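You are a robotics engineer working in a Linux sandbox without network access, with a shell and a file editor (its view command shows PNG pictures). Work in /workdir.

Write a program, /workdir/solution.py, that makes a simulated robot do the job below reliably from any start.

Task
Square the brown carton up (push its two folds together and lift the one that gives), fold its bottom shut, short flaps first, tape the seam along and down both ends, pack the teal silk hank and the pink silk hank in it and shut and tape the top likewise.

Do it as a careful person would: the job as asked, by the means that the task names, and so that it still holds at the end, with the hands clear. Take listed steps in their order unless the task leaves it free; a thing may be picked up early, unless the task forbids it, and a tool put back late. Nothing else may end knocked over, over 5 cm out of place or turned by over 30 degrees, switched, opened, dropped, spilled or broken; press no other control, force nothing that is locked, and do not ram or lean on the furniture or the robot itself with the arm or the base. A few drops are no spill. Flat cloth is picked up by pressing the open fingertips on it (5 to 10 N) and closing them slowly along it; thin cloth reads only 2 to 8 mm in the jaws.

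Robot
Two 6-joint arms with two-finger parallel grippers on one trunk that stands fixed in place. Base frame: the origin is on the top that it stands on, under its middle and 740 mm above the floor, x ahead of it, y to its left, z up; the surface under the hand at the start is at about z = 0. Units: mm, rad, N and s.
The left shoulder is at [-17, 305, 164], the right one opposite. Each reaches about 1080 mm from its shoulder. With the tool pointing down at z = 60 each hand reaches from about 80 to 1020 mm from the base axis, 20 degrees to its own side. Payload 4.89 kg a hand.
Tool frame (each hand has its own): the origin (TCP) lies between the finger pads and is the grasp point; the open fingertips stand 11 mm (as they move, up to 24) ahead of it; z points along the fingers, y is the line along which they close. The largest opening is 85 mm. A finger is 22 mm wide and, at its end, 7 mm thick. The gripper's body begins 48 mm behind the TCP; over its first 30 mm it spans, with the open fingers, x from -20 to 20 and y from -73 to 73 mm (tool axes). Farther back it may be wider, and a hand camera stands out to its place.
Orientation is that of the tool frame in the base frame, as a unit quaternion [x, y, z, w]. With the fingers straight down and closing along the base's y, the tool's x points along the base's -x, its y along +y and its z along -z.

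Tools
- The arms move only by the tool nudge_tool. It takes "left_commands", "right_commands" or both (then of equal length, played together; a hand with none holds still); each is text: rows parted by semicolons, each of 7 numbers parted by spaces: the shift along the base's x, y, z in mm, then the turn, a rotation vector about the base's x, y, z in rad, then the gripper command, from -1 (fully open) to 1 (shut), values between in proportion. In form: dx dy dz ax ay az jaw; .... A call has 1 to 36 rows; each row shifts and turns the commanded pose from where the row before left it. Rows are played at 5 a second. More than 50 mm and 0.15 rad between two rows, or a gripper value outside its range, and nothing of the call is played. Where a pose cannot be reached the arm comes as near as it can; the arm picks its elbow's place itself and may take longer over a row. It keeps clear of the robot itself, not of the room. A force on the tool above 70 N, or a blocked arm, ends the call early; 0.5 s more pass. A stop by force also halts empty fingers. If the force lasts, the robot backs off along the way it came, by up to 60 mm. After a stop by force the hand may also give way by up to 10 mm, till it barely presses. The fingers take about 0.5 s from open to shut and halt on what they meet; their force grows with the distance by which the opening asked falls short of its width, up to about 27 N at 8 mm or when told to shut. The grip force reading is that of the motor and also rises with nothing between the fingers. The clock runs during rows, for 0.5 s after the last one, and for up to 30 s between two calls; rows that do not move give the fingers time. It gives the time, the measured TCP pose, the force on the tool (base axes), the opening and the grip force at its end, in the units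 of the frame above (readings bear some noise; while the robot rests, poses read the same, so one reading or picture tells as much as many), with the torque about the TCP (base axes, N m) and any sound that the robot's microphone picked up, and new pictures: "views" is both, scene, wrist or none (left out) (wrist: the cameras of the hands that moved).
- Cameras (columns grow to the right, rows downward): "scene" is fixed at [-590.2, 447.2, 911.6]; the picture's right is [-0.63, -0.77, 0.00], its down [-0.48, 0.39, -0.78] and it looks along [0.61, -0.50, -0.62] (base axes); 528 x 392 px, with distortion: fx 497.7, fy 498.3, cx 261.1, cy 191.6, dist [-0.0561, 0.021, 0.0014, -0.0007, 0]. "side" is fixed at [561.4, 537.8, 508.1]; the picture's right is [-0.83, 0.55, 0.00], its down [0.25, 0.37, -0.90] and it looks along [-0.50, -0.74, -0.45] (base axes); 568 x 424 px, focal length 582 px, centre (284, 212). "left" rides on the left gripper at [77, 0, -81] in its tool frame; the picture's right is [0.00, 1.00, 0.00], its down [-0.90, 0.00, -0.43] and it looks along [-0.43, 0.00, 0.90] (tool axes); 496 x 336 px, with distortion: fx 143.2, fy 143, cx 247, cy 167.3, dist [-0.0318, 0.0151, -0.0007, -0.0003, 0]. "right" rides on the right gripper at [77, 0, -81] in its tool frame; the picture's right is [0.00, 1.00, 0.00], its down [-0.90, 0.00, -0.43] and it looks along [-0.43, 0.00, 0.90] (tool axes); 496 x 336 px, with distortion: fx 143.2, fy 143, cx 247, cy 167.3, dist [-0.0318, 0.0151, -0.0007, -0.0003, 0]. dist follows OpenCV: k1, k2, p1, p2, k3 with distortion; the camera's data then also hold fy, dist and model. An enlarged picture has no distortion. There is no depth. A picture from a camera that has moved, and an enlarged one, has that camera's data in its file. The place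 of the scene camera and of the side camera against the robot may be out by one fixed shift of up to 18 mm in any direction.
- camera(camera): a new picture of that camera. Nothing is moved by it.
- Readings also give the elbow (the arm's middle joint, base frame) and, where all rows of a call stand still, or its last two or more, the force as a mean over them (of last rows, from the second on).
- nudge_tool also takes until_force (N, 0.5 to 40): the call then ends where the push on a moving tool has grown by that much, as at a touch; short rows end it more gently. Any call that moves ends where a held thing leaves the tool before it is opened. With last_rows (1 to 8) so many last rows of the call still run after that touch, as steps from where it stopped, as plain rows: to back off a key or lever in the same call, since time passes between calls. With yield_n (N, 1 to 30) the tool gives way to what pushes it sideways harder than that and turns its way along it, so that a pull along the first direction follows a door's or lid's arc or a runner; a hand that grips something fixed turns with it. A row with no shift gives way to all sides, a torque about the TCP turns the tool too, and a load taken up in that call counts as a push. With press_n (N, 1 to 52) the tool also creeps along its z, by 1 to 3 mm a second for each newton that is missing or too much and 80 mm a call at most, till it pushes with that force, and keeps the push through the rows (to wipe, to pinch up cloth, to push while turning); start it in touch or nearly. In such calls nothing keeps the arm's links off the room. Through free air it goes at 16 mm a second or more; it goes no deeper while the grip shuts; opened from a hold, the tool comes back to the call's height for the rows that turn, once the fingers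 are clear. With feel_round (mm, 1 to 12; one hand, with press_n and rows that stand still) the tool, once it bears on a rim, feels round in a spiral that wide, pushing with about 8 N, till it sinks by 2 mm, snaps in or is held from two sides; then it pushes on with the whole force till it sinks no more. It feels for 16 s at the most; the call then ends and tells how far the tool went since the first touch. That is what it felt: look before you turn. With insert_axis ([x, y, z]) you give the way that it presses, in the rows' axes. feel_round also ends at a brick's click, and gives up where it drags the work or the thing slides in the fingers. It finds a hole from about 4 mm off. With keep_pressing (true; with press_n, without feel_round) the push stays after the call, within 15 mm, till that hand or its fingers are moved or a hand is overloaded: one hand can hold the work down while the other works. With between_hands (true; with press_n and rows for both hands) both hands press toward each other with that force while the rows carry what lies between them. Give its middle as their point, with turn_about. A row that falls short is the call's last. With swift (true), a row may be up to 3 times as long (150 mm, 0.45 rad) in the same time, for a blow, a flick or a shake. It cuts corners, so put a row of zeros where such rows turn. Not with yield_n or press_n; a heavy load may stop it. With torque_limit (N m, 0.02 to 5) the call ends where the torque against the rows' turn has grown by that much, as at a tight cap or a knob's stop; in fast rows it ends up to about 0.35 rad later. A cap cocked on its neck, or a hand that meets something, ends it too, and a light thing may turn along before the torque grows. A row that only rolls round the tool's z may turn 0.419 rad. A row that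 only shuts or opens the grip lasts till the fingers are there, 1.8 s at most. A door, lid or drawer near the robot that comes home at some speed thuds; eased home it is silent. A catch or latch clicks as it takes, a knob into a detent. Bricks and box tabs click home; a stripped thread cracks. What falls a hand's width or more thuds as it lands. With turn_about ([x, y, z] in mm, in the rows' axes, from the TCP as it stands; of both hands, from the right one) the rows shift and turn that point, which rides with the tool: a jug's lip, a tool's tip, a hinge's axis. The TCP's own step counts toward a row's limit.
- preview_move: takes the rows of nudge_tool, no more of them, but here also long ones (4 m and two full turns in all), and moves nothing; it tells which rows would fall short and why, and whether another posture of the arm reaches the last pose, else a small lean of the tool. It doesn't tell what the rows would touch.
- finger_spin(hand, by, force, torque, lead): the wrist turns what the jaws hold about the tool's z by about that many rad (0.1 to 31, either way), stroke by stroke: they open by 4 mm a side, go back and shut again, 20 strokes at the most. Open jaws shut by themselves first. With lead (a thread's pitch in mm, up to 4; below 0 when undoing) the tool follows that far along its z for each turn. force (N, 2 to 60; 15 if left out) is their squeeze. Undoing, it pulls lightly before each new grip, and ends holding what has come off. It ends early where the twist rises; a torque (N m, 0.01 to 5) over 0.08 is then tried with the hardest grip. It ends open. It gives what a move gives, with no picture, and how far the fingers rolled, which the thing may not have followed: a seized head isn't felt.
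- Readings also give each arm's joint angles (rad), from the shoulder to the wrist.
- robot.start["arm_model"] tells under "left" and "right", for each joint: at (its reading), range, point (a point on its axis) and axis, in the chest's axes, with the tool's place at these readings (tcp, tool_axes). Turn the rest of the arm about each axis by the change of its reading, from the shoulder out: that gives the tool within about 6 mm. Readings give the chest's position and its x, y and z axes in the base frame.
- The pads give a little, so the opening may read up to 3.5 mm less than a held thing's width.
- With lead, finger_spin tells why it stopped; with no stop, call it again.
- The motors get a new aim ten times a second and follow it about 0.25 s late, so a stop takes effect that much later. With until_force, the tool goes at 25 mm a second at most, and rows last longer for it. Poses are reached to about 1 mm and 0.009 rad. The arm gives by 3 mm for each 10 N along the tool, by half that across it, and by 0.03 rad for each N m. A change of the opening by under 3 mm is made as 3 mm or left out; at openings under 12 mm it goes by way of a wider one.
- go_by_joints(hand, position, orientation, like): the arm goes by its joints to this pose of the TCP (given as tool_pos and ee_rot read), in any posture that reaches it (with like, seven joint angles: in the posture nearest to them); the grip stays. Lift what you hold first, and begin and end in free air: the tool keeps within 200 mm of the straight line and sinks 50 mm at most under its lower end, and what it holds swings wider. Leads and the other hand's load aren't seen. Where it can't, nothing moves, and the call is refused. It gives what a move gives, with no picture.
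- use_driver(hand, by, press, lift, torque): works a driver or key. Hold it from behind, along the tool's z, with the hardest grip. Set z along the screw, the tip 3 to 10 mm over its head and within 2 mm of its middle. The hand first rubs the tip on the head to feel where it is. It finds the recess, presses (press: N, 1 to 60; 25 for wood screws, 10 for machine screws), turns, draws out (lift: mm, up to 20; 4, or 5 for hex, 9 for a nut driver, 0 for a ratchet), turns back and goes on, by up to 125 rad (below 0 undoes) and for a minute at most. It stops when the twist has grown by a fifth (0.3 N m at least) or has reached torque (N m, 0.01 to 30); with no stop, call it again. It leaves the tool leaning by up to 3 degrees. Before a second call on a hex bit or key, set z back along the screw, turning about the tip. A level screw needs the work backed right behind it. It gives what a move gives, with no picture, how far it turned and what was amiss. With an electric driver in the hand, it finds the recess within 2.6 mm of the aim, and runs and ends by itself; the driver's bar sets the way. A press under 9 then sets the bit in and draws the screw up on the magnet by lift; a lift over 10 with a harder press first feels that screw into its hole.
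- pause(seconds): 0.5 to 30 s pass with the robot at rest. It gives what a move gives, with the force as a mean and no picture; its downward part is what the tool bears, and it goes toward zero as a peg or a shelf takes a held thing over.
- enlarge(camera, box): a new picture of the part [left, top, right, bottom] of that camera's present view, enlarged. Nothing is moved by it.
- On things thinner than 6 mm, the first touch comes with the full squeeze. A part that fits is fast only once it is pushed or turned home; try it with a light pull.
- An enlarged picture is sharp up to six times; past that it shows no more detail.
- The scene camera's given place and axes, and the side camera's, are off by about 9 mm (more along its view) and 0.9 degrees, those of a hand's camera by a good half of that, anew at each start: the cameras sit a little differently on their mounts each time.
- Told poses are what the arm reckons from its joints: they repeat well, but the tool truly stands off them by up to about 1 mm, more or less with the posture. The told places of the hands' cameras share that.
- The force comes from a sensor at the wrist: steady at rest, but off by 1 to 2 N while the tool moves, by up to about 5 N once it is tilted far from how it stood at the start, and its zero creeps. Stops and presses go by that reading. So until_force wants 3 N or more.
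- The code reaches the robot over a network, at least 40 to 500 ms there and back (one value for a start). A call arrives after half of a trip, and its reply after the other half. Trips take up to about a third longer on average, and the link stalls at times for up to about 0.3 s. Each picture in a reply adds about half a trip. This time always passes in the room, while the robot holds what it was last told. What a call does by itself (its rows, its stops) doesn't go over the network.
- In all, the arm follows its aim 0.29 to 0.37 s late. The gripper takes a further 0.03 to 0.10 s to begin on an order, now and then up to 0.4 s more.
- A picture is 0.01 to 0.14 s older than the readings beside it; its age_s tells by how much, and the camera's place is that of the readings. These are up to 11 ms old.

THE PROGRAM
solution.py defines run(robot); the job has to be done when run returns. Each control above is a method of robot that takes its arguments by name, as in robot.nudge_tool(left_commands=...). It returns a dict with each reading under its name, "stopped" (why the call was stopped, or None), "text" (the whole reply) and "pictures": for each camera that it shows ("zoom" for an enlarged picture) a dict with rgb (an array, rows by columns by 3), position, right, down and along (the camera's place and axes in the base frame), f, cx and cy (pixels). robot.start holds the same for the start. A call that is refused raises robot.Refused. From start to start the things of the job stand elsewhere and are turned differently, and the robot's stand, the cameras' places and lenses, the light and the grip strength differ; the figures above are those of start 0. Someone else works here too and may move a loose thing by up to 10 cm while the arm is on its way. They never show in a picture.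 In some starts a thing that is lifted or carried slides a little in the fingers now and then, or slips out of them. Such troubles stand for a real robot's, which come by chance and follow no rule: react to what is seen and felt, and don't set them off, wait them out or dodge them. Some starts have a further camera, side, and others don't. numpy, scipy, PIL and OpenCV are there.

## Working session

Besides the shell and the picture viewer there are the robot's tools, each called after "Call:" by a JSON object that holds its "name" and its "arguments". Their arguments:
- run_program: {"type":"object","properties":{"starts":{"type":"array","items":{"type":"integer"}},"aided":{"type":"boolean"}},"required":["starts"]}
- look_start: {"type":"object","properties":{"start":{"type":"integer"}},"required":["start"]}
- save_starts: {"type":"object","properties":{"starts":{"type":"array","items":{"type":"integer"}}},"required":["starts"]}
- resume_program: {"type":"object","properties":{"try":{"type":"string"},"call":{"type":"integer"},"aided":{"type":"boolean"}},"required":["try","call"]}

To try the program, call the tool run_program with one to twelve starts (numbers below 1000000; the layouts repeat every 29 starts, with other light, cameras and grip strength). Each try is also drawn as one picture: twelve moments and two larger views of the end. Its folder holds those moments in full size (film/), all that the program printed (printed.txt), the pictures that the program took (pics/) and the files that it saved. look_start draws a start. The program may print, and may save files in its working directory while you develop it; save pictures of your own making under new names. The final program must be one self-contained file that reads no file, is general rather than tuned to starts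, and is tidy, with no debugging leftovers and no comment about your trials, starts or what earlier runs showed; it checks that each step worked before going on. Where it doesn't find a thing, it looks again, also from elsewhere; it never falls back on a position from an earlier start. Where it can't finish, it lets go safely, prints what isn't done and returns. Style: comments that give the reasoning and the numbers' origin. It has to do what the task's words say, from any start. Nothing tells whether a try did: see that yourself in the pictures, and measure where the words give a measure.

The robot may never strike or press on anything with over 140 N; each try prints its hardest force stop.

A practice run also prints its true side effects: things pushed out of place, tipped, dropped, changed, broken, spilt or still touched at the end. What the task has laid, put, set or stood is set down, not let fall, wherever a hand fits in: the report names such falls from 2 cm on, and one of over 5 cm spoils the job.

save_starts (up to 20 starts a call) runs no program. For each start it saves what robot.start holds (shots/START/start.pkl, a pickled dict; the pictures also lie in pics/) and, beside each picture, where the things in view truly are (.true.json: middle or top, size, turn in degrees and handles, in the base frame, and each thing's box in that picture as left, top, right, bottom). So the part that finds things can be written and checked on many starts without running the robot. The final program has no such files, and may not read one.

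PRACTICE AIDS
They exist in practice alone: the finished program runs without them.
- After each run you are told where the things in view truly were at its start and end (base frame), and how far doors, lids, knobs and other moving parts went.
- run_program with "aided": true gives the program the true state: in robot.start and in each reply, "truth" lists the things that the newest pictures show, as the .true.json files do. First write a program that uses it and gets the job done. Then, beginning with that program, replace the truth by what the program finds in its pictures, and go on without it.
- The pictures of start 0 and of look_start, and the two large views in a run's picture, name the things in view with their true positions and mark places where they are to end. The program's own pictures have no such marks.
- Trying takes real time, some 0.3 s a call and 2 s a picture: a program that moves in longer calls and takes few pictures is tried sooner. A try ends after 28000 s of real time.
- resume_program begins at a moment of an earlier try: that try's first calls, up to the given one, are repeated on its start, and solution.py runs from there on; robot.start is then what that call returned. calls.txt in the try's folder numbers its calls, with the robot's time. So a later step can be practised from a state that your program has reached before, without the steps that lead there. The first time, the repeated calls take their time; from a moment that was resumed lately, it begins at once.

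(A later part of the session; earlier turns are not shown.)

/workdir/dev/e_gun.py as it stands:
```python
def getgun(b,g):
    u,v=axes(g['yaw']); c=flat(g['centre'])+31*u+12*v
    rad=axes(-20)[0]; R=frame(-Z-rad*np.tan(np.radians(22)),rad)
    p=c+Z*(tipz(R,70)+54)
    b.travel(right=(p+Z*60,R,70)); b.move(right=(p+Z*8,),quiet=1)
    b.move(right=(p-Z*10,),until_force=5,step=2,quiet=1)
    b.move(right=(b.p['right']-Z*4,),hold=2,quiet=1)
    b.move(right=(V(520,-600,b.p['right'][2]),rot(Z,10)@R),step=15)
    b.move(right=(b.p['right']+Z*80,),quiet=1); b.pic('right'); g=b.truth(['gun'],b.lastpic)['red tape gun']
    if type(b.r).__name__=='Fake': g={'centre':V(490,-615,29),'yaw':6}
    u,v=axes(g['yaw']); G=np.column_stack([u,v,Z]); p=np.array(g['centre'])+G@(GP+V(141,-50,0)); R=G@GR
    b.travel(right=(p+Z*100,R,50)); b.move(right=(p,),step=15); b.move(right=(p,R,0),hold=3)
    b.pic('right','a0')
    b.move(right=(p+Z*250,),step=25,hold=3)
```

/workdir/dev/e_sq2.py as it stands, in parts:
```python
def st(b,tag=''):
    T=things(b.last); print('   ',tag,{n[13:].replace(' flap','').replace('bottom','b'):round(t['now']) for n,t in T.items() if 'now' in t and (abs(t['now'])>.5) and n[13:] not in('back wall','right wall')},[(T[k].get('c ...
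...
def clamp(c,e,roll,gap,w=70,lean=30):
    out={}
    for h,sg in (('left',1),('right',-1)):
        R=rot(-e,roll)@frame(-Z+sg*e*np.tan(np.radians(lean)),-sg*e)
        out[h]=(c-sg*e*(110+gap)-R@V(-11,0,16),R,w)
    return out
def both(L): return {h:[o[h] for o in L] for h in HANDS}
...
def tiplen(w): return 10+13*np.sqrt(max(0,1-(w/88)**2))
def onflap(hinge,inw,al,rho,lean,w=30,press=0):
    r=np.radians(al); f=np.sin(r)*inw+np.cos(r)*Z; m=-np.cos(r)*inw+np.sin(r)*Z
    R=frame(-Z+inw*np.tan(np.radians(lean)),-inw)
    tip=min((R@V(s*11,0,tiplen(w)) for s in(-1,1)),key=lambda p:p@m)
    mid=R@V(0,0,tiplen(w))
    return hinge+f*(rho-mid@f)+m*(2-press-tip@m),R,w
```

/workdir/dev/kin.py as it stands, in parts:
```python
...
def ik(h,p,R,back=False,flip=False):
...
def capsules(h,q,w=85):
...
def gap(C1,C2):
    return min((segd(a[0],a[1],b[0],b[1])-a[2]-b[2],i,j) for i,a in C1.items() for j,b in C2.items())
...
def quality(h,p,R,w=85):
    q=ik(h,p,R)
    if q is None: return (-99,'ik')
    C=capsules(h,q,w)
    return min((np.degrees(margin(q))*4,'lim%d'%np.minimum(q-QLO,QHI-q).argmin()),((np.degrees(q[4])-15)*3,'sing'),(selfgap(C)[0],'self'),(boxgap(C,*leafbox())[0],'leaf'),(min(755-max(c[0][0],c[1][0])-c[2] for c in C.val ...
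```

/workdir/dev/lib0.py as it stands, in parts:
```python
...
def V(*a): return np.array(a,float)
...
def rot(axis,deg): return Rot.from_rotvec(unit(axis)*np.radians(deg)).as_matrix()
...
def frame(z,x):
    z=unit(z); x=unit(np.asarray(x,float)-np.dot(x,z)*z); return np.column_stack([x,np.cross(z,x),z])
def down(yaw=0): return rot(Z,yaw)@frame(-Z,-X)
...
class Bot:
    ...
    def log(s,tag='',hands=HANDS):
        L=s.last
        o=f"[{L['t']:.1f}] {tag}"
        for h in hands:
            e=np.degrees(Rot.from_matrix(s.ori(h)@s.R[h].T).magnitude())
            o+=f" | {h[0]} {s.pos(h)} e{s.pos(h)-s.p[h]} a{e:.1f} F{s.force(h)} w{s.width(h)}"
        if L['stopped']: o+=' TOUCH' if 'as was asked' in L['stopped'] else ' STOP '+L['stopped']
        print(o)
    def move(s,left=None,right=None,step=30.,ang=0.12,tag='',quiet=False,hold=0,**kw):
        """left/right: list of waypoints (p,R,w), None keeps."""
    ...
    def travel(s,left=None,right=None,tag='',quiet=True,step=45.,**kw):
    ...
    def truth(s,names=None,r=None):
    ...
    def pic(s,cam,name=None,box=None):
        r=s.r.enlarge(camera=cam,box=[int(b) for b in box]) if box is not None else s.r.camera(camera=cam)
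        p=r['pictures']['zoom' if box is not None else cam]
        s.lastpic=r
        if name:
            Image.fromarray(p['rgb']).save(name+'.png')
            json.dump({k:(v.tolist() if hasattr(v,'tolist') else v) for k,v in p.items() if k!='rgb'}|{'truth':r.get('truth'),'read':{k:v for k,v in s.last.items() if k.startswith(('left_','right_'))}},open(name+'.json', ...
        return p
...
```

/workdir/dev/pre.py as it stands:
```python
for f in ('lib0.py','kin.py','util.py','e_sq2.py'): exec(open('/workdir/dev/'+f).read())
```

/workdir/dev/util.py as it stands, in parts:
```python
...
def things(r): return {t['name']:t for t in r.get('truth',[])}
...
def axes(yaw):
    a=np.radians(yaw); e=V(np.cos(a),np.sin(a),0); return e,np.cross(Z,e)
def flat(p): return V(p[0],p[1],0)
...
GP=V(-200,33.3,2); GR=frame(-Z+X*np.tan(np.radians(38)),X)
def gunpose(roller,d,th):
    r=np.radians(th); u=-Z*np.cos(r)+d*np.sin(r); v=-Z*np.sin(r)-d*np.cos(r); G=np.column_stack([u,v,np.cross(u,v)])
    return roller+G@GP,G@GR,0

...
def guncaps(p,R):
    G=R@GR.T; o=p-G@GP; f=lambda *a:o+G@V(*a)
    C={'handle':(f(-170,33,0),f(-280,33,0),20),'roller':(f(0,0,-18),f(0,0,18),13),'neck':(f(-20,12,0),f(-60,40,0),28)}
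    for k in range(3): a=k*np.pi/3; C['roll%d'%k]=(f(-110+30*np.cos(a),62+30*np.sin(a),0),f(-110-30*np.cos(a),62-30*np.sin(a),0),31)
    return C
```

View /workdir/start0/pics/000_scene.png

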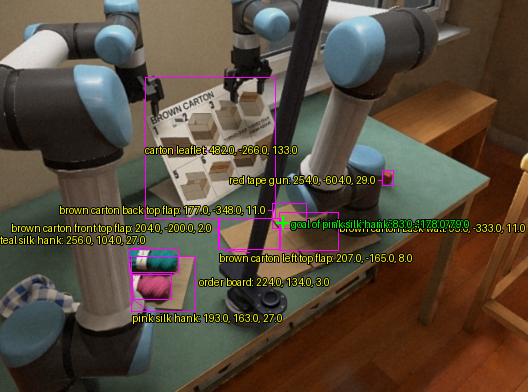

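```bash
cd /workdir/dev; cat > /tmp/s1.py <<'E'
exec(open('/workdir/dev/pre.py').read())
GR=frame(-Z+X*np.tan(np.radians(43.5)),X); GP=V(-202.2,33.2,0.6)
POLE={'pole':(V(0,0,0),V(0,0,900),35)}
def Q(h,p,R,w):
    q=quality(h,p,R,w)
    if q[0]==-99: return q,None
    C=capsules(h,ik(h,p,R),w)
    if h=='right': C|=guncaps(p,R)
    return min(q,(gap(C,POLE)[0],'pole')),C
def evalu(c,yaw,top):
    e,t=axes(yaw); d=-e; o=c+Z*top
    P=lambda s,z,th:gunpose(o+d*s+Z*z,d,th)
    ph1=[P(-140,-50,-3),P(-126,15,-3),P(-40,12,-3)]
    ph2=[P(-40,12,-3),P(60,12,-30),P(114,12,-55),P(127,-50,-60),P(127,-50,-35)]
    out=[]
    for ph,Ls in ((ph1,[(o+d*20+Z*20,frame(-Z-d*np.tan(np.radians(l)),sg*d),56,(l,sg)) for l in(10,30) for sg in (1,)]),
        (ph2,[(o+d*s+t*70+Z*20,frame(-Z-rot(Z,a)@t*np.tan(np.radians(l)),sg*rot(Z,a)@t),70,(s,l,a,sg)) for s in (0,-40) for l in(20,40) for a in (0,) for sg in (1,-1)])):
        Rs=[Q('right',*p) for p in ph]; qr=min(r[0] for r in Rs)
        if qr[0]==-99: return None
        best=None
        for p,R,w,k in Ls:
            ql,C=Q('left',p,R,w)
            if C is None: continue
            g=min(gap(C,r[1]) for r in Rs)
            sc=min((ql[0],'L'+ql[1]),(qr[0],'R'+qr[1]),(g[0],g[1]+'/'+g[2]))
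            if best is None or sc[0]>best[0]: best=(round(sc[0]),sc[1],k)
        out.append(best)
    return out
for yaw in (-90,-72,-60,-45,-30,-15,0,15):
  for c in (V(415,-100,0),V(480,-100,0),V(480,-200,0),V(480,0,0)):
    print(yaw,c[:2],evalu(c,yaw,169),evalu(c,yaw,95))
E
time python3 /tmp/s1.py
```

```text
-90 [ 415. -100.] [(35, 'f-1/roller', (30, 1)), (-60, 'el/w1', (0, 20, 0, -1))] [(35, 'f-1/roller', (30, 1)), (-30, 'up/w1', (0, 20, 0, 1))]
-90 [ 480. -100.] [(35, 'f-1/roller', (30, 1)), (-75, 'el/w1', (0, 20, 0, 1))] [(35, 'f1/roller', (30, 1)), (-32, 'el/w2', (0, 20, 0, 1))]
-90 [ 480. -200.] [(35, 'f1/roller', (30, 1)), (-71, 'el/w2', (-40, 20, 0, -1))] [(35, 'f1/roller', (30, 1)), (-63, 'el/w2', (0, 20, 0, 1))]
-90 [480.   0.] None [(35, 'f1/roller', (30, 1)), (-18, 'el/w2', (0, 20, 0, -1))]
-72 [ 415. -100.] [(35, 'f1/roller', (30, 1)), (-81, 'up/w1', (-40, 40, 0, -1))] [(35, 'f1/roller', (30, 1)), (-67, 'up/w2', (0, 20, 0, -1))]
-72 [ 480. -100.] [(35, 'f1/roller', (30, 1)), (-61, 'up/w2', (0, 20, 0, -1))] [(35, 'f1/roller', (30, 1)), (-45, 'up/w2', (0, 20, 0, -1))]
-72 [ 480. -200.] [(35, 'f1/roller', (30, 1)), (-62, 'up/w1', (0, 20, 0, 1))] [(35, 'f-1/roller', (30, 1)), (-42, 'up/w2', (0, 20, 0, -1))]
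-72 [480.   0.] [(35, 'f1/roller', (30, 1)), (-62, 'up/w1', (0, 20, 0, -1))] [(35, 'f1/roller', (30, 1)), (-43, 'up/w1', (0, 20, 0, -1))]
-60 [ 415. -100.] [(35, 'f-1/roller', (30, 1)), (-21, 'Rpole', (0, 20, 0, 1))] [(35, 'f-1/roller', (30, 1)), (-21, 'Rpole', (0, 20, 0, 1))]
-60 [ 480. -100.] [(35, 'f1/roller', (30, 1)), (-29, 'up/w2', (0, 20, 0, 1))] [(35, 'f1/roller', (30, 1)), (-13, 'up/w2', (0, 20, 0, 1))]
-60 [ 480. -200.] [(35, 'f1/roller', (30, 1)), (-15, 'Rself', (-40, 40, 0, -1))] [(35, 'f1/roller', (30, 1)), (-15, 'Rself', (-40, 40, 0, -1))]
-60 [480.   0.] [(35, 'f1/roller', (30, 1)), (-80, 'up/w2', (-40, 40, 0, -1))] [(35, 'f-1/roller', (30, 1)), (-80, 'up/w2', (-40, 20, 0, -1))]
-45 [ 415. -100.] [(35, 'f-1/roller', (30, 1)), (-76, 'Rpole', (0, 20, 0, 1))] [(35, 'f-1/roller', (30, 1)), (-76, 'Rpole', (0, 20, 0, 1))]
-45 [ 480. -100.] [(35, 'f-1/roller', (30, 1)), (-47, 'Rpole', (0, 20, 0, 1))] [(35, 'f-1/roller', (30, 1)), (-47, 'Rpole', (0, 20, 0, 1))]
-45 [ 480. -200.] [(35, 'f-1/roller', (30, 1)), (-35, 'Rpole', (0, 20, 0, 1))] [(35, 'f-1/roller', (30, 1)), (-35, 'Rpole', (0, 20, 0, 1))]
-45 [480.   0.] [(35, 'f-1/roller', (30, 1)), (-18, 'Rself', (-40, 40, 0, -1))] [(35, 'f-1/roller', (30, 1)), (-18, 'Rself', (-40, 40, 0, -1))]
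-30 [ 415. -100.] [(35, 'f1/roller', (30, 1)), (-56, 'Rpole', (-40, 40, 0, -1))] [(35, 'f-1/roller', (30, 1)), (-56, 'Rpole', (-40, 40, 0, -1))]
-30 [ 480. -100.] [(35, 'f1/roller', (30, 1)), (-34, 'Rpole', (0, 20, 0, 1))] [(35, 'f1/roller', (30, 1)), (-34, 'Rpole', (0, 20, 0, 1))]
-30 [ 480. -200.] [(35, 'f1/roller', (30, 1)), (9, 'Rself', (-40, 40, 0, -1))] [(35, 'f-1/roller', (30, 1)), (9, 'Rself', (-40, 40, 0, -1))]
-30 [480.   0.] [(35, 'f1/roller', (30, 1)), (-70, 'Rpole', (-40, 40, 0, -1))] [(35, 'f1/roller', (30, 1)), (-70, 'Rpole', (-40, 40, 0, -1))]
-15 [ 415. -100.] [(35, 'f1/roller', (30, 1)), (12, 'Rself', (0, 20, 0, 1))] [(35, 'f1/roller', (30, 1)), (12, 'Rself', (0, 20, 0, 1))]
-15 [ 480. -100.] [(35, 'f1/roller', (30, 1)), (37, 'k1/neck', (-40, 20, 0, 1))] [(35, 'f1/roller', (30, 1)), (37, 'k1/neck', (-40, 20, 0, 1))]
-15 [ 480. -200.] [(35, 'f-1/roller', (30, 1)), (-31, 'Rself', (-40, 40, 0, -1))] [(35, 'f-1/roller', (30, 1)), (-81, 'Rself', (-40, 40, 0, -1))]
-15 [480.   0.] [(35, 'f1/roller', (30, 1)), (-16, 'Rpole', (-40, 40, 0, -1))] [(35, 'f1/roller', (30, 1)), (-16, 'Rpole', (-40, 40, 0, -1))]
0 [ 415. -100.] [(35, 'f-1/roller', (30, 1)), (-36, 'Rself', (0, 20, 0, 1))] [(35, 'f-1/roller', (30, 1)), (-87, 'Rself', (0, 20, 0, 1))]
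0 [ 480. -100.] [(35, 'f-1/roller', (30, 1)), (-60, 'Rself', (-40, 40, 0, -1))] None
0 [ 480. -200.] None None
0 [480.   0.] [(35, 'f1/roller', (30, 1)), (37, 'k1/neck', (-40, 20, 0, 1))] [(35, 'f1/roller', (30, 1)), (28, 'f1/roller', (0, 20, 0, 1))]
15 [ 415. -100.] None None
15 [ 480. -100.] None None
15 [ 480. -200.] None None
15 [480.   0.] [(35, 'f1/roller', (30, 1)), (-50, 'Rself', (-40, 40, 0, -1))] None
real	0m15.431s
user	0m15.466s
sys	0m0.080s
```

```bash
cd /workdir/dev; python3 - <<'E'
s=open('/tmp/s1.py').read()
s=s[:s.index('for yaw in')]
s=s.replace("for l in(10,30) for sg in (1,)","for l in(0,15,30) for sg in (1,-1)").replace("for s in (0,-40) for l in(20,40) for a in (0,)","for s in (0,-40) for l in(15,35) for a in (0,-45)")
exec(s)
for yaw in (45,60,75,90,100,108,120,135):
  for c in (V(350,-100,0),V(415,-100,0),V(415,-200,0),V(415,0,0)):
    print(yaw,c[:2],evalu(c,yaw,169),evalu(c,yaw,95))
E
```

```text
45 [ 350. -100.] [(11, 'w0/handle', (15, 1)), (-28, 'Rself', (0, 15, 0, 1))] [(11, 'w0/handle', (15, 1)), (-61, 'Rself', (-40, 35, -45, -1))]
45 [ 415. -100.] [(23, 'w0/handle', (15, 1)), (-27, 'Rself', (-40, 35, -45, -1))] [(23, 'w0/handle', (15, 1)), (-79, 'Rself', (0, 15, 0, 1))]
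45 [ 415. -200.] [(11, 'w0/handle', (15, 1)), (-27, 'Rself', (-40, 35, -45, -1))] [(11, 'w0/handle', (15, 1)), (-68, 'Rself', (-40, 35, -45, -1))]
45 [415.   0.] [(37, 'f-1/roller', (15, 1)), (-22, 'Rpole', (0, 15, 0, 1))] [(37, 'f-1/roller', (15, 1)), (-37, 'Rself', (0, 15, 0, 1))]
60 [ 350. -100.] [(-16, 'w0/handle', (0, 1)), (-22, 'Rself', (0, 15, 0, 1))] [(-16, 'w0/handle', (0, 1)), (-64, 'Rself', (-40, 35, -45, -1))]
60 [ 415. -100.] [(-3, 'w0/handle', (0, 1)), (20, 'Rlim5', (0, 15, 0, 1))] [(-3, 'w0/handle', (0, 1)), (17, 'Rself', (0, 15, 0, 1))]
60 [ 415. -200.] [(-19, 'w0/handle', (0, 1)), (37, 'f1/neck', (-40, 35, 0, 1))] [(-19, 'w0/handle', (0, 1)), (37, 'f1/neck', (-40, 35, 0, 1))]
60 [415.   0.] [(3, 'w0/handle', (15, 1)), (-4, 'Rlim5', (0, 15, 0, 1))] [(3, 'w0/handle', (15, 1)), (-4, 'Rlim5', (0, 15, 0, 1))]
75 [ 350. -100.] [(-42, 'w0/k1', (30, 1)), (37, 'f1/neck', (-40, 35, 0, 1))] [(-43, 'fo/handle', (30, -1)), (37, 'f1/neck', (-40, 35, 0, 1))]
75 [ 415. -100.] [(-34, 'w0/k1', (30, 1)), (37, 'f1/neck', (-40, 35, 0, 1))] [(-34, 'w0/k1', (30, 1)), (37, 'f1/neck', (-40, 35, 0, 1))]
75 [ 415. -200.] [(-42, 'w0/k1', (30, 1)), (37, 'f1/neck', (-40, 35, 0, 1))] [(-42, 'w0/k1', (30, 1)), (37, 'f1/neck', (-40, 35, 0, 1))]
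75 [415.   0.] [(-24, 'w0/handle', (0, 1)), (13, 'Rlim5', (-40, 35, 0, 1))] [(-24, 'w0/handle', (0, 1)), (13, 'Rlim5', (-40, 35, 0, 1))]
90 [ 350. -100.] [(-43, 'cam/roll2', (0, -1)), (32, 'w2/roll2', (-40, 15, 0, 1))] [(-43, 'fo/handle', (0, -1)), (32, 'w2/roll2', (-40, 15, 0, 1))]
90 [ 415. -100.] [(-53, 'fo/handle', (0, -1)), (37, 'f1/neck', (-40, 35, 0, 1))] [(-52, 'fo/handle', (0, 1)), (37, 'f1/neck', (-40, 35, 0, 1))]
90 [ 415. -200.] [(-44, 'w0/k1', (0, 1)), (11, 'Rlim5', (-40, 35, 0, 1))] [(-44, 'w0/k1', (0, 1)), (11, 'Rlim5', (-40, 35, 0, 1))]
90 [415.   0.] None [(-48, 'fo/handle', (30, 1)), (37, 'f1/neck', (-40, 35, 0, 1))]
100 [ 350. -100.] [(-52, 'fo/handle', (30, -1)), (25, 'Rlim5', (0, 15, 0, 1))] [(-50, 'fo/w2', (30, 1)), (25, 'Rlim5', (0, 15, 0, 1))]
100 [ 415. -100.] [(-45, 'fo/handle', (30, 1)), (17, 'Rlim5', (0, 15, 0, 1))] [(-43, 'fo/k1', (30, -1)), (17, 'Rlim5', (0, 15, 0, 1))]
100 [ 415. -200.] [(-53, 'w0/k1', (0, -1)), (-8, 'Rlim5', (0, 15, 0, 1))] [(-53, 'w0/k1', (0, -1)), (-8, 'Rlim5', (0, 15, 0, 1))]
100 [415.   0.] None [(-46, 'fo/handle', (0, 1)), (36, 'Rwall', (-40, 35, 0, 1))]
108 [ 350. -100.] [(-60, 'fo/w2', (0, 1)), (9, 'Rlim5', (0, 35, 0, 1))] [(-62, 'fo/w2', (30, 1)), (9, 'Rlim5', (0, 35, 0, 1))]
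108 [ 415. -100.] [(-55, 'w0/k1', (0, -1)), (-18, 'Rwall', (-40, 35, -45, -1))] [(-55, 'w0/k1', (0, -1)), (-18, 'Rwall', (-40, 35, -45, -1))]
108 [ 415. -200.] [(-57, 'fo/k-1', (30, -1)), (-18, 'Rwall', (-40, 35, -45, -1))] [(-63, 'fo/w2', (0, 1)), (-18, 'Rwall', (-40, 35, -45, -1))]
108 [415.   0.] None [(-44, 'fo/w2', (30, 1)), (-18, 'Rwall', (-40, 35, -45, -1))]
120 [ 350. -100.] [(-61, 'fo/w2', (0, -1)), (-21, 'Rwall', (-40, 35, -45, -1))] [(-66, 'fo/w2', (0, 1)), (-21, 'Rwall', (-40, 35, -45, -1))]
120 [ 415. -100.] [(-64, 'fo/w2', (0, 1)), (-86, 'Rwall', (-40, 35, -45, -1))] [(-68, 'fo/w2', (15, -1)), (-86, 'Rwall', (-40, 35, -45, -1))]
120 [ 415. -200.] [(-61, 'fo/w2', (0, 1)), (-86, 'Rwall', (-40, 35, -45, -1))] [(-59, 'fo/w2', (0, -1)), (-86, 'Rwall', (-40, 35, -45, -1))]
120 [415.   0.] None [(-59, 'fo/w2', (30, -1)), (-86, 'Rwall', (-40, 35, -45, -1))]
135 [ 350. -100.] [(-58, 'fo/w2', (15, -1)), (-82, 'Rwall', (0, 15, 0, 1))] [(-62, 'fo/w2', (0, 1)), (-82, 'Rwall', (0, 15, 0, 1))]
135 [ 415. -100.] [(-59, 'fo/w2', (30, -1)), (-147, 'Rwall', (0, 15, 0, 1))] [(-60, 'w1/handle', (0, -1)), (-147, 'Rwall', (0, 15, 0, 1))]
135 [ 415. -200.] [(-43, 'fo/w2', (30, 1)), (-147, 'Rwall', (0, 15, 0, 1))] [(-64, 'fo/w2', (15, -1)), (-147, 'Rwall', (0, 15, 0, 1))]
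135 [415.   0.] None [(-65, 'fo/w2', (15, -1)), (-147, 'Rwall', (0, 15, 0, 1))]
```

```bash
cd /workdir/dev; cat > /tmp/s2.py <<'E'
s=open('/tmp/s1.py').read(); exec(s[:s.index('def evalu')].replace("    if h=='right': C|=guncaps(p,R)\n",""))
def pair(D):
    r={h:Q(h,*D[h]) for h in D}
    sc=[(r[h][0][0],h[0]+r[h][0][1]) for h in D]
    if len(D)==2 and all(r[h][1] for h in D): g=gap(r['left'][1],r['right'][1]); sc.append((g[0],g[1]+'/'+g[2]))
    m=min(sc); return round(m[0]),m[1]
E
python3 - <<'E'
exec(open('/tmp/s2.py').read())
for yaw in (-72,-50,-30,-20,-10,0):
  for c in (V(415,-100,0),V(450,-50,0),V(480,-100,0),V(480,0,0)):
    e,t=axes(yaw)
    print(yaw,c[:2],[pair(clamp(c+Z*z,e,r,g)) for z,r,g in ((165,0,0),(122,45,0),(122,45,40))],
      'short',[pair({'left':onflap(c-112*e+163*Z,e,a,55,25),'right':onflap(c+112*e+163*Z,-e,a,55,25)}) for a in (-20,90,150)],
      'long',[pair({'left':onflap(c+77*t+167*Z,-t,a,55,28),'right':onflap(c-77*t+167*Z,t,a,55,28)}) for a in (-20,90)])
E
```

```text
-72 [ 415. -100.] [(74, 'rself'), (62, 'rwall'), (50, 'rwall')] short [(75, 'rself'), (74, 'rself'), (74, 'rself')] long [(70, 'lwall'), (34, 'f-1/f1')]
-72 [450. -50.] [(73, 'rself'), (27, 'rwall'), (15, 'rwall')] short [(75, 'rself'), (74, 'rself'), (74, 'rself')] long [(35, 'lwall'), (34, 'f-1/f1')]
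-72 [ 480. -100.] [(74, 'rself'), (-3, 'rwall'), (-15, 'rwall')] short [(75, 'rself'), (74, 'rself'), (74, 'rself')] long [(5, 'lwall'), (34, 'f-1/f1')]
-72 [480.   0.] [(73, 'rself'), (-3, 'rwall'), (-15, 'rwall')] short [(74, 'rself'), (74, 'rself'), (74, 'rself')] long [(-1, 'lleaf'), (34, 'f-1/f1')]
-50 [ 415. -100.] [(75, 'rself'), (6, 'rwall'), (-19, 'rwall')] short [(76, 'rself'), (75, 'rself'), (75, 'rself')] long [(73, 'lleaf'), (34, 'f1/f-1')]
-50 [450. -50.] [(74, 'rself'), (-29, 'rwall'), (-54, 'rwall')] short [(75, 'rself'), (75, 'rself'), (75, 'rself')] long [(37, 'lleaf'), (34, 'f1/f-1')]
-50 [ 480. -100.] [(69, 'rwall'), (-59, 'rwall'), (-84, 'rwall')] short [(66, 'rwall'), (75, 'rself'), (75, 'rself')] long [(24, 'lleaf'), (34, 'f1/f-1')]
-50 [480.   0.] [(69, 'rwall'), (-59, 'rwall'), (-84, 'rwall')] short [(66, 'rwall'), (75, 'rself'), (75, 'rself')] long [(12, 'lleaf'), (34, 'f-1/f1')]
-30 [ 415. -100.] [(76, 'rwall'), (-7, 'rwall'), (-42, 'rwall')] short [(72, 'rwall'), (76, 'rself'), (77, 'rself')] long [(73, 'lself'), (34, 'f-1/f1')]
-30 [450. -50.] [(41, 'rwall'), (-42, 'rwall'), (-77, 'rwall')] short [(37, 'rwall'), (76, 'rself'), (76, 'rself')] long [(74, 'lself'), (34, 'f-1/f1')]
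-30 [ 480. -100.] [(11, 'rwall'), (-72, 'rwall'), (-107, 'rwall')] short [(7, 'rwall'), (77, 'rself'), (68, 'rwall')] long [(66, 'lleaf'), (34, 'f-1/f1')]
-30 [480.   0.] [(11, 'rwall'), (-72, 'rwall'), (-107, 'rwall')] short [(7, 'rwall'), (76, 'rself'), (68, 'rwall')] long [(66, 'lleaf'), (34, 'f-1/f1')]
-20 [ 415. -100.] [(57, 'rwall'), (0, 'rwall'), (-37, 'rwall')] short [(53, 'rwall'), (77, 'rself'), (77, 'lself')] long [(73, 'lself'), (34, 'f-1/f1')]
-20 [450. -50.] [(22, 'rwall'), (-35, 'rwall'), (-72, 'rwall')] short [(18, 'rwall'), (77, 'rself'), (77, 'rself')] long [(73, 'lself'), (34, 'f-1/f1')]
-20 [ 480. -100.] [(-8, 'rwall'), (-65, 'rwall'), (-102, 'rwall')] short [(-12, 'rwall'), (69, 'rwall'), (53, 'rwall')] long [(73, 'lself'), (34, 'f-1/f1')]
-20 [480.   0.] [(-8, 'rwall'), (-65, 'rwall'), (-99, 'rik')] short [(-12, 'rwall'), (69, 'rwall'), (53, 'rwall')] long [(74, 'lself'), (34, 'f-1/f1')]
-10 [ 415. -100.] [(45, 'rwall'), (17, 'rwall'), (-23, 'rwall')] short [(41, 'rwall'), (75, 'lself'), (73, 'rlim5')] long [(73, 'rself'), (34, 'f-1/f1')]
-10 [450. -50.] [(10, 'rwall'), (-18, 'rwall'), (-58, 'rwall')] short [(6, 'rwall'), (76, 'lself'), (75, 'rwall')] long [(73, 'lself'), (34, 'f-1/f1')]
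-10 [ 480. -100.] [(-20, 'rwall'), (-48, 'rwall'), (-88, 'rwall')] short [(-24, 'rwall'), (61, 'rwall'), (45, 'rwall')] long [(73, 'rself'), (34, 'f-1/f1')]
-10 [480.   0.] [(-20, 'rwall'), (-99, 'rik'), (-99, 'rik')] short [(-24, 'rwall'), (61, 'rwall'), (45, 'rwall')] long [(73, 'lself'), (34, 'f1/f-1')]
0 [ 415. -100.] [(38, 'rlim5'), (-4, 'rleaf'), (-8, 'rleaf')] short [(33, 'lpole'), (49, 'rlim5'), (47, 'rlim5')] long [(73, 'rself'), (34, 'f-1/f1')]
0 [450. -50.] [(6, 'rwall'), (-37, 'rleaf'), (-37, 'rwall')] short [(2, 'rwall'), (60, 'rlim5'), (58, 'rlim5')] long [(73, 'rself'), (34, 'f-1/f1')]
0 [ 480. -100.] [(-24, 'rwall'), (-24, 'rwall'), (-64, 'rwall')] short [(-28, 'rwall'), (42, 'rlim5'), (40, 'rlim5')] long [(73, 'rself'), (34, 'f-1/f1')]
0 [480.   0.] [(-24, 'rwall'), (-99, 'rik'), (-99, 'rik')] short [(-28, 'rwall'), (58, 'rwall'), (42, 'rwall')] long [(73, 'lself'), (34, 'f-1/f1')]
```

```bash
cd /workdir/dev; sed -i 's/(110+gap)/(114+gap)/' e_sq2.py; cat > e.py <<'E'
TC=V(450,-70,0); TY=-13; TE,TT=axes(TY)
def hold(c,e,top,s,dz=0):
    R=frame(-Z+e*np.tan(np.radians(30)),-e); w=56
    tip=R@V(11,0,tiplen(w))
    return c-e*s+Z*(top+dz)-tip,R,w
def main(robot):
    b=Bot(robot); b.pic('left'); T=things(b.lastpic).get('brown carton inside',{'top':[420,-98,0],'yaw':-76}); c=flat(T['top']); e,t=axes(T['yaw'])
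    b.travel(**clamp(c+Z*250,e,0,45))
    b.move(**clamp(c+Z*122,e,0,25),quiet=1)
    b.move(**clamp(c+Z*122,e,0,-4),step=5,hold=2); st(b,'clamped')
    b.move(**both([clamp(c+(TC-c)*k+Z*(122+z),axes(T['yaw']+(TY-T['yaw'])*k)[0],0,-4) for k,z in [(0,8)]+[(k,8) for k in np.linspace(.1,1,10)]+[(1,0)]]),step=20,hold=2); st(b,'turned')
    b.move(**clamp(TC+Z*122,TE,0,8),step=3,quiet=1); b.move(**clamp(TC+Z*270,TE,0,20),quiet=1); st(b,'free')
    b.travel(right=(V(400,-450,300),down(0),70),left=hold(TC,TE,169,20,110))
    b.pic('right'); getgun(b,things(b.lastpic).get('red tape gun',{'centre':[126,-575,0],'yaw':-4}))
    b.move(left=hold(TC,TE,169,20,50),quiet=1)
    b.move(left=hold(TC,TE,169,20,-2),step=6,hold=2); st(b,'held')
    b.move(left=hold(TC,TE,169,20,-5),step=6,hold=2); st(b,'held')
    b.pic('left','a1')
E
./mk lib0.py kin.py util.py e_sq2.py e_gun.py e.py; ./dr 8 032
```

```text
    !! {'rightwall': (1, 'w2')}
    !! {'rightwall': (-10, 'w2')}
    !! {'rightwall': (-3, 'w2')}
KeyError: 'red tape gun'
dry done
```

Call:
{"name": "resume_program", "arguments": {"try": "031_start8", "call": 82, "aided": true}}

```text
start 8: the program ran to its end; ended at 213 s after 7 calls; force stops 0; side effects: post carton right is still touched; post carton left is still touched; picture: runs/035_start8/film.png
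truly, at the start (base frame, mm): teal silk hank middle [187.0, 208.0, 27.0], turned 5.0 degrees; brown carton inside top [168.0, -72.0, 79.0], turned -95.0 degrees; pink silk hank middle [195.0, 123.0, 27.0], turned 5.0 degrees; carton leaflet middle [504.0, -201.0, 133.0], turned -94.0 degrees; blue towel middle [290.0, 366.0, 26.0], its own corners [[234.0, 280.0, 9.0], [267.0, 335.0, 1.0], [325.0, 450.0, 1.0], [230.0, 330.0, 14.0]], 16% lying open; brown carton left top flap middle [290.0, -47.0, 8.0], turned to 0.0 degrees (shut 90.0, open 0.0); brown carton front top flap middle [291.0, -82.0, 2.0], turned to 0.0 degrees (shut 90.0, open 0.0); brown carton back top flap middle [278.0, -232.0, 11.0], turned to 0.0 degrees (shut 90.0, open 0.0)
truly, at the end (base frame, mm): brown carton middle [450.0, -123.0, 122.0], turned -1.0 degrees; teal silk hank middle [187.0, 208.0, 27.0], turned 5.0 degrees; brown carton inside top [452.0, -46.0, 161.0], turned -1.0 degrees; pink silk hank middle [195.0, 123.0, 27.0], turned 5.0 degrees; brown carton left wall middle [343.0, -43.0, 122.0], turned to 87.4 degrees (shut 90.0, open 0.0); brown carton right wall middle [567.0, -48.0, 122.0], turned to 87.4 degrees (shut 90.0, open 0.0); brown carton left bottom flap middle [381.0, -46.0, 164.0], turned to 88.7 degrees (shut 90.0, open 0.0); brown carton right bottom flap middle [529.0, -46.0, 164.0], turned to 88.7 degrees (shut 90.0, open 0.0); brown carton left top flap middle [343.0, -43.0, 42.0], turned to 0.0 degrees (shut 90.0, open 0.0); brown carton right top flap middle [567.0, -49.0, 42.0], turned to 0.0 degrees (shut 90.0, open 0.0); brown carton front bottom flap middle [451.0, -93.0, 192.0], turned to 50.0 degrees (shut 90.0, open 0.0); brown carton back wall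 middle [460.0, 31.0, 122.0], turned to 92.6 degrees (shut 90.0, open 0.0); brown carton back bottom flap middle [459.0, 2.0, 192.0], turned to 49.9 degrees (shut 90.0, open 0.0); brown carton front top flap middle [450.0, -123.0, 38.0], turned to -0.7 degrees (shut 90.0, open 0.0); brown carton back top flap middle [460.0, 30.0, 38.0], turned to 0.7 degrees (shut 90.0, open 0.0); order board middle [191.0, 165.0, 3.0], turned -85.0 degrees
truly, parts that move: brown carton left top flap turns from 90 (shut) to 0 (open) degrees: 0 at the start, 0 to 0 on the way, 0 at the end; brown carton front top flap turns from 90 (shut) to 0 (open) degrees: 0 at the start, -1.6 to 1.5 on the way, -0.7 at the end; brown carton back top flap turns from 90 (shut) to 0 (open) degrees: 0 at the start, 0 to 0.8 on the way, 0.7 at the end; brown carton front bottom flap turns from 90 (shut) to 0 (open) degrees: 50.4 at the start, 50 to 50.4 on the way, 50 at the end; brown carton back bottom flap turns from 90 (shut) to 0 (open) degrees: 50.4 at the start, 49.9 to 50.4 on the way, 49.9 at the end; brown carton back wall turns from 90 (shut) to 0 (open) degrees: 90.2 at the start, 90.2 to 92.6 on the way, 92.6 at the end; brown carton right bottom flap turns from 90 (shut) to 0 (open) degrees: 87.1 at the start, 87.1 to 88.7 on the way, 88.7 at the end; brown carton left bottom flap turns from 90 (shut) to 0 (open) degrees: 87.1 at the start, 87.1 to 88.7 on the way, 88.7 at the end
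```

```bash
cd /workdir/dev; ./show 2
```

```text
runs/035_start8
[207.5]  | l [388.7  29.3 129.8] e[-0.4  3.6 -0.6] a0.9 F[-2.6 15.8  0.6] w71.7 | r [ 451.6 -225.2  130.9] e[ 0.7 -3.5  0.5] a0.6 F[  2.7 -12.2   0.1] w71.7
    clamped {'left wall': 87, 'left b': 89, 'right b': 89, 'front b': 50, 'back b': 50, 'front top': -2, 'back top': 1} [([372.0, -123.0, 122.0], -65.0, 90), ([441.0, -91.0, 162.0], -65.0, None)]
[211.0]  | l [322.4 -41.3 130. ] e[-3.3  0.  -0.4] a1.0 F[-10.3   4.2   0.4] w72.0 | r [578.2 -99.7 131.3] e[ 3.9 -1.   0.9] a0.4 F[11.8 -2.8  0.2] w72.0
    turned {'left wall': 87, 'left b': 89, 'right b': 89, 'front b': 50, 'back b': 50, 'front top': -1, 'back top': 1} [([451.0, -125.0, 123.0], -2.0, 90), ([453.0, -48.0, 162.0], -2.0, None)]
    !! {'rightwall': (1, 'w2')}
[212.4]  | l [319.  -40.  130.5] e[ 5.  -1.4  0.1] a0.6 F[ 0.4  0.5 -1.1] w70.7 | r [577.7 -99.2 131.6] e[-8.3  2.2  1.2] a0.5 F[ 1.4  0.4 -0.2] w70.1 STOP stopped in row 4 (right hand): the held thing left the tool; the commanded
    >> ['the right wrist leant on something, up to 69 N']
[213.3]  | l [318.3 -39.7 130.8] e[ 4.3 -1.1  0.4] a0.4 F[ 0.5  0.5 -0.1] w70.7 | r [577.  -99.1 132.2] e[-9.   2.3  1.8] a0.7 F[1.  0.8 0.6] w70.1 STOP stopped in row 2 (right hand): the arm was blocked (hand on something outside
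    >> ['the right wrist leant on something, up to 71 N']
Z*270,TE,0,20),quiet=1); st(b,'free')
    ~~~~~~^^^^^^^^^^^^^^^^^^^^^^^^^^^^^^^^^^^^^^^^^
  File "solution.py", line 54, in move
    return s.play(seq+[seq[-1]]*hold,tag,quiet,**kw)
           ~~~~~~^^^^^^^^^^^^^^^^^^^^^^^^^^^^^^^^^^^
  File "solution.py", line 114, in play
    if 'as much as was asked' not in s.last['stopped']: raise RuntimeError(s.last['stopped'])
                                                        ^^^^^^^^^^^^^^^^^^^^^^^^^^^^^^^^^^^^^
RuntimeError: stopped in row 2 (right hand): the arm was blocked (hand on something outside); the commanded pose is now the measured one
89 213.3 s nudge_tool
04:58:40
```

```bash
cd /workdir/dev; sed -i 's/755-/742-/g' lib0.py kin.py; python3 - <<'E'
s=open('e.py').read()
s=s.replace("b.pic('left'); T=","b.pic('scene'); T=").replace("{'top':[420,-98,0],'yaw':-76}","{'top':[441,-91,0],'yaw':-65}").replace("clamp(","cl(").replace("def main","cl=lambda *a:clamp(*a,lean=12)\ndef main")
open('e.py','w').write(s)
s=open('e_gun.py').read()
s=s.replace("['red tape gun']",".get('red tape gun')")
open('e_gun.py','w').write(s)
E
./mk lib0.py kin.py util.py e_sq2.py e_gun.py e.py; ./dr 8 035
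```

```text
dry done
```

Call:
{"name": "resume_program", "arguments": {"try": "031_start8", "call": 82, "aided": true}}

```text
start 8: the program ran to its end; ended at 254 s after 26 calls; force stops 0; side effects: post carton back bottom is still touched; post gun is still touched; post carton front bottom is still touched; picture: runs/036_start8/film.png
truly, at the start (base frame, mm): teal silk hank middle [187.0, 208.0, 27.0], turned 5.0 degrees; brown carton inside top [168.0, -72.0, 79.0], turned -95.0 degrees; pink silk hank middle [195.0, 123.0, 27.0], turned 5.0 degrees; carton leaflet middle [504.0, -201.0, 133.0], turned -94.0 degrees; blue towel middle [290.0, 366.0, 26.0], its own corners [[234.0, 280.0, 9.0], [267.0, 335.0, 1.0], [325.0, 450.0, 1.0], [230.0, 330.0, 14.0]], 16% lying open; brown carton left top flap middle [290.0, -47.0, 8.0], turned to 0.0 degrees (shut 90.0, open 0.0); brown carton front top flap middle [291.0, -82.0, 2.0], turned to 0.0 degrees (shut 90.0, open 0.0); brown carton back top flap middle [278.0, -232.0, 11.0], turned to 0.0 degrees (shut 90.0, open 0.0)
truly, at the end (base frame, mm): brown carton middle [414.0, -177.0, 121.0], turned -23.0 degrees; teal silk hank middle [187.0, 208.0, 27.0], turned 5.0 degrees; brown carton inside top [444.0, -106.0, 161.0], turned -23.0 degrees; pink silk hank middle [195.0, 123.0, 27.0], turned 5.0 degrees; brown carton back bottom flap middle [460.0, -68.0, 181.0], turned to 68.0 degrees (shut 90.0, open 0.0); brown carton left bottom flap middle [376.0, -77.0, 164.0], turned to 88.2 degrees (shut 90.0, open 0.0); brown carton front bottom flap middle [426.0, -147.0, 188.0], turned to 55.7 degrees (shut 90.0, open 0.0); red tape gun middle [491.0, -614.0, 273.0],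 turned 5.0 degrees; brown carton back wall middle [474.0, -35.0, 121.0], turned to 90.2 degrees (shut 90.0, open 0.0); brown carton right bottom flap middle [512.0, -134.0, 164.0], turned to 88.3 degrees (shut 90.0, open 0.0); brown carton left wall middle [341.0, -62.0, 121.0], turned to 89.8 degrees (shut 90.0, open 0.0); brown carton right wall middle [547.0, -149.0, 121.0], turned to 89.8 degrees (shut 90.0, open 0.0); brown carton back top flap middle [475.0, -33.0, 38.0], turned to -2.2 degrees (shut 90.0, open 0.0); brown carton left top flap middle [341.0, -62.0, 41.0], turned to 0.0 degrees (shut 90.0, open 0.0); brown carton front top flap middle [415.0, -173.0, 38.0], turned to 4.8 degrees (shut 90.0, open 0.0); brown carton right top flap middle [547.0, -149.0, 41.0], turned to 0.0 degrees (shut 90.0, open 0.0)
truly, parts that move: brown carton left top flap turns from 90 (shut) to 0 (open) degrees: 0 at the start, 0 to 0 on the way, 0 at the end; brown carton front top flap turns from 90 (shut) to 0 (open) degrees: 0 at the start, 0 to 4.8 on the way, 4.8 at the end; brown carton back top flap turns from 90 (shut) to 0 (open) degrees: 0 at the start, -2.2 to 0.7 on the way, -2.2 at the end; brown carton front bottom flap turns from 90 (shut) to 0 (open) degrees: 50.4 at the start, 50 to 55.7 on the way, 55.7 at the end; brown carton back bottom flap turns from 90 (shut) to 0 (open) degrees: 50.4 at the start, 49.9 to 68 on the way, 68 at the end; brown carton back wall turns from 90 (shut) to 0 (open) degrees: 90.2 at the start, 87.6 to 90.2 on the way, 90.2 at the end; brown carton right bottom flap turns from 90 (shut) to 0 (open) degrees: 87.1 at the start, 87.1 to 88.7 on the way, 88.3 at the end; brown carton left bottom flap turns from 90 (shut) to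 0 (open) degrees: 87.1 at the start, 87.1 to 88.7 on the way, 88.2 at the end
```

```bash
cd /workdir/dev; ./show 2
```

```text
runs/036_start8
[207.5]  | l [386.4  24.5 135.7] e[-2.2  3.   0.3] a1.1 F[-5.3 13.1  3. ] w71.7 | r [ 495.3 -206.2  135.8] e[ 1.9 -2.7  0.4] a1.1 F[  5.8 -10.9  -1. ] w70.7
    clamped {'left wall': 92, 'left b': 89, 'right b': 89, 'back b': 50, 'front b': 50, 'back top': 1, 'front top': 1} [([346.0, -126.0, 122.0], -75.0, 90)]
[211.0]  | l [325.4 -41.3 135.8] e[-3.7  0.8  0.4] a1.0 F[-10.    2.4   2.5] w71.0 | r [574.3 -98.6 136.9] e[ 3.4 -0.7  1.5] a0.9 F[11.9 -2.4  0.6] w70.7
    turned {'left wall': 92, 'left b': 89, 'right b': 89, 'back b': 50, 'front b': 50, 'back top': 1, 'front top': 1} [([419.0, -166.0, 122.0], -23.0, 90), ([449.0, -95.0, 162.0], -23.0, None)]
    free {'left b': 89, 'right b': 89, 'left wall': 92, 'back b': 50, 'front b': 50, 'back top': 1, 'front top': 1} [([419.0, -165.0, 122.0], -23.0, 90), ([449.0, -95.0, 161.0], -23.0, None)]
[228.4]  | r [ 157.8 -565.2   73.2] e[ 0. -0.  8.] a0.3 F[0.4 0.  1.7] w70.4 TOUCH
[235.4]  | r [ 520.1 -600.3   72.7] e[ 0.1 -0.3  3.5] a0.3 F[-4.7 -0.3 11.9] w71.7
[236.5]  | r [ 520.2 -599.7  130.1] e[  0.2   0.3 -19.1] a0.3 F[0.3 0.5 0. ] w70.4 STOP stopped in row 3 (right hand): the held thing left the tool; the commanded pose is now the measured one
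    T  red tape gun: [490.0, -616.0, 29.0] yaw5.0 tilt0;
[242.9]  | r [ 433.  -637.7   31.6] e[0.3 0.1 0.6] a0.3 F[ 0.4  0.2 -0.2] w48.6
[244.8]  | r [ 432.8 -637.6   31.6] e[0.1 0.2 0.6] a0.3 F[ 0.9 -1.   0.4] w22.1
[248.4]  | r [ 432.6 -637.2  281.4] e[-0.1  0.6  0.4] a0.3 F[ 0.5  0.2 -5.4] w22.1
[252.5]  | l [430.  -64.8 197.4] e[-0.   0.6  7.6] a0.6 F[ 0.9  3.9 15.1] w57.9
    held {'back b': 68, 'left b': 88, 'front b': 55, 'right b': 88, 'left wall': 90, 'back top': -2, 'front top': 4} [([414.0, -176.0, 121.0], -23.0, 90), ([444.0, -105.0, 161.0], -23.0, None)]
[253.8]  | l [430.1 -65.  196.9] e[ 0.1  0.4 10.1] a0.7 F[-0.1  3.9 18.7] w59.2
    held {'back b': 68, 'left b': 88, 'front b': 56, 'right b': 88, 'left wall': 90, 'back top': -2, 'front top': 5} [([414.0, -176.0, 121.0], -23.0, 90), ([444.0, -106.0, 161.0], -23.0, None)]
108 253.9 s camera
05:00:41
```

View /tmp/m.png

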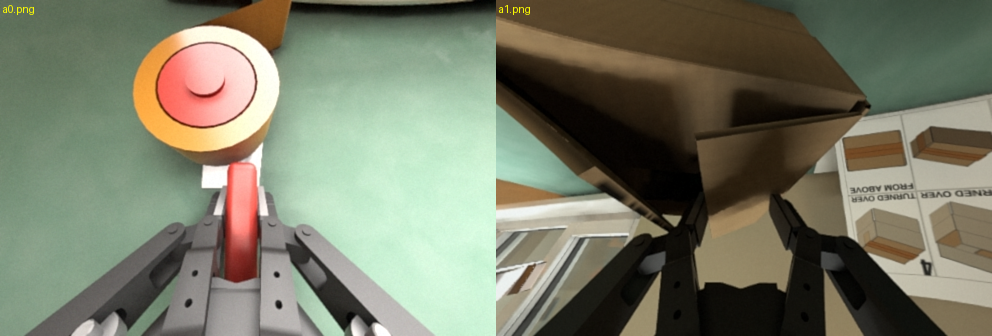

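```bash
cd /workdir/dev; python3 - <<'E'
s=open('e.py').read()
s=s.replace("{'top':[441,-91,0],'yaw':-65}","{'top':[420,-98,0],'yaw':-75}").replace("    b.travel(**cl(c+Z*250,e,0,45))","    b.log(); b.truth(['carton'],b.lastpic); b.move(left=(flat(b.p['left'])+Z*300,),right=(flat(b.p['right'])+Z*300,));st(b)\n    b.travel(**cl(c+Z*300,e,0,45));st(b)")
open('e.py','w').write(s)
E
./mk lib0.py kin.py util.py e_sq2.py e_gun.py e.py; ./dr 8 035
```

```text
dry done
```

Call:
{"name": "resume_program", "arguments": {"try": "031_start8", "call": 82, "aided": true}}

```text
start 8: the program ran to its end; ended at 254 s after 27 calls; force stops 0; side effects: post carton back bottom is still touched; post carton front bottom is still touched; post gun is still touched; picture: runs/037_start8/film.png
truly, at the start (base frame, mm): teal silk hank middle [187.0, 208.0, 27.0], turned 5.0 degrees; brown carton inside top [168.0, -72.0, 79.0], turned -95.0 degrees; pink silk hank middle [195.0, 123.0, 27.0], turned 5.0 degrees; carton leaflet middle [504.0, -201.0, 133.0], turned -94.0 degrees; blue towel middle [290.0, 366.0, 26.0], its own corners [[234.0, 280.0, 9.0], [267.0, 335.0, 1.0], [325.0, 450.0, 1.0], [230.0, 330.0, 14.0]], 16% lying open; brown carton left top flap middle [290.0, -47.0, 8.0], turned to 0.0 degrees (shut 90.0, open 0.0); brown carton front top flap middle [291.0, -82.0, 2.0], turned to 0.0 degrees (shut 90.0, open 0.0); brown carton back top flap middle [278.0, -232.0, 11.0], turned to 0.0 degrees (shut 90.0, open 0.0)
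truly, at the end (base frame, mm): brown carton middle [433.0, -145.0, 121.0], turned -12.0 degrees; teal silk hank middle [187.0, 208.0, 27.0], turned 5.0 degrees; brown carton inside top [449.0, -70.0, 161.0], turned -12.0 degrees; pink silk hank middle [195.0, 123.0, 27.0], turned 5.0 degrees; brown carton back bottom flap middle [458.0, -33.0, 168.0], turned to 89.3 degrees (shut 90.0, open 0.0); brown carton front bottom flap middle [441.0, -108.0, 168.0], turned to 88.9 degrees (shut 90.0, open 0.0); brown carton left bottom flap middle [377.0, -55.0, 163.0], turned to 89.6 degrees (shut 90.0, open 0.0); red tape gun middle [494.0, -614.0, 274.0], turned 5.0 degrees; brown carton right bottom flap middle [521.0, -86.0, 163.0], turned to 89.6 degrees (shut 90.0, open 0.0); brown carton back wall middle [466.0, 5.0, 121.0], turned to 90.3 degrees (shut 90.0, open 0.0); brown carton left wall middle [340.0, -46.0, 121.0], turned to 89.7 degrees (shut 90.0, open 0.0); brown carton right wall middle [559.0, -94.0, 121.0], turned to 89.7 degrees (shut 90.0, open 0.0); brown carton back top flap middle [466.0, 4.0, 38.0], turned to 0.7 degrees (shut 90.0, open 0.0); brown carton front top flap middle [433.0, -144.0, 38.0], turned to 1.3 degrees (shut 90.0, open 0.0); brown carton left top flap middle [340.0, -46.0, 42.0], turned to 0.0 degrees (shut 90.0, open 0.0); brown carton right top flap middle [559.0, -95.0, 42.0], turned to 0.0 degrees (shut 90.0, open 0.0)
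truly, parts that move: brown carton left top flap turns from 90 (shut) to 0 (open) degrees: 0 at the start, 0 to 0 on the way, 0 at the end; brown carton front top flap turns from 90 (shut) to 0 (open) degrees: 0 at the start, 0 to 1.5 on the way, 1.3 at the end; brown carton back top flap turns from 90 (shut) to 0 (open) degrees: 0 at the start, 0 to 0.9 on the way, 0.7 at the end; brown carton front bottom flap turns from 90 (shut) to 0 (open) degrees: 50.4 at the start, 49.4 to 88.9 on the way, 88.9 at the end; brown carton back bottom flap turns from 90 (shut) to 0 (open) degrees: 50.4 at the start, 49.3 to 89.3 on the way, 89.3 at the end; brown carton back wall turns from 90 (shut) to 0 (open) degrees: 90.2 at the start, 90.1 to 90.4 on the way, 90.3 at the end; brown carton right bottom flap turns from 90 (shut) to 0 (open) degrees: 87.1 at the start, 87 to 89.6 on the way, 89.6 at the end; brown carton left bottom flap turns from 90 (shut) to 0 (open) degrees: 87.1 at the start, 87 to 89.6 on the way, 89.6 at the end
```

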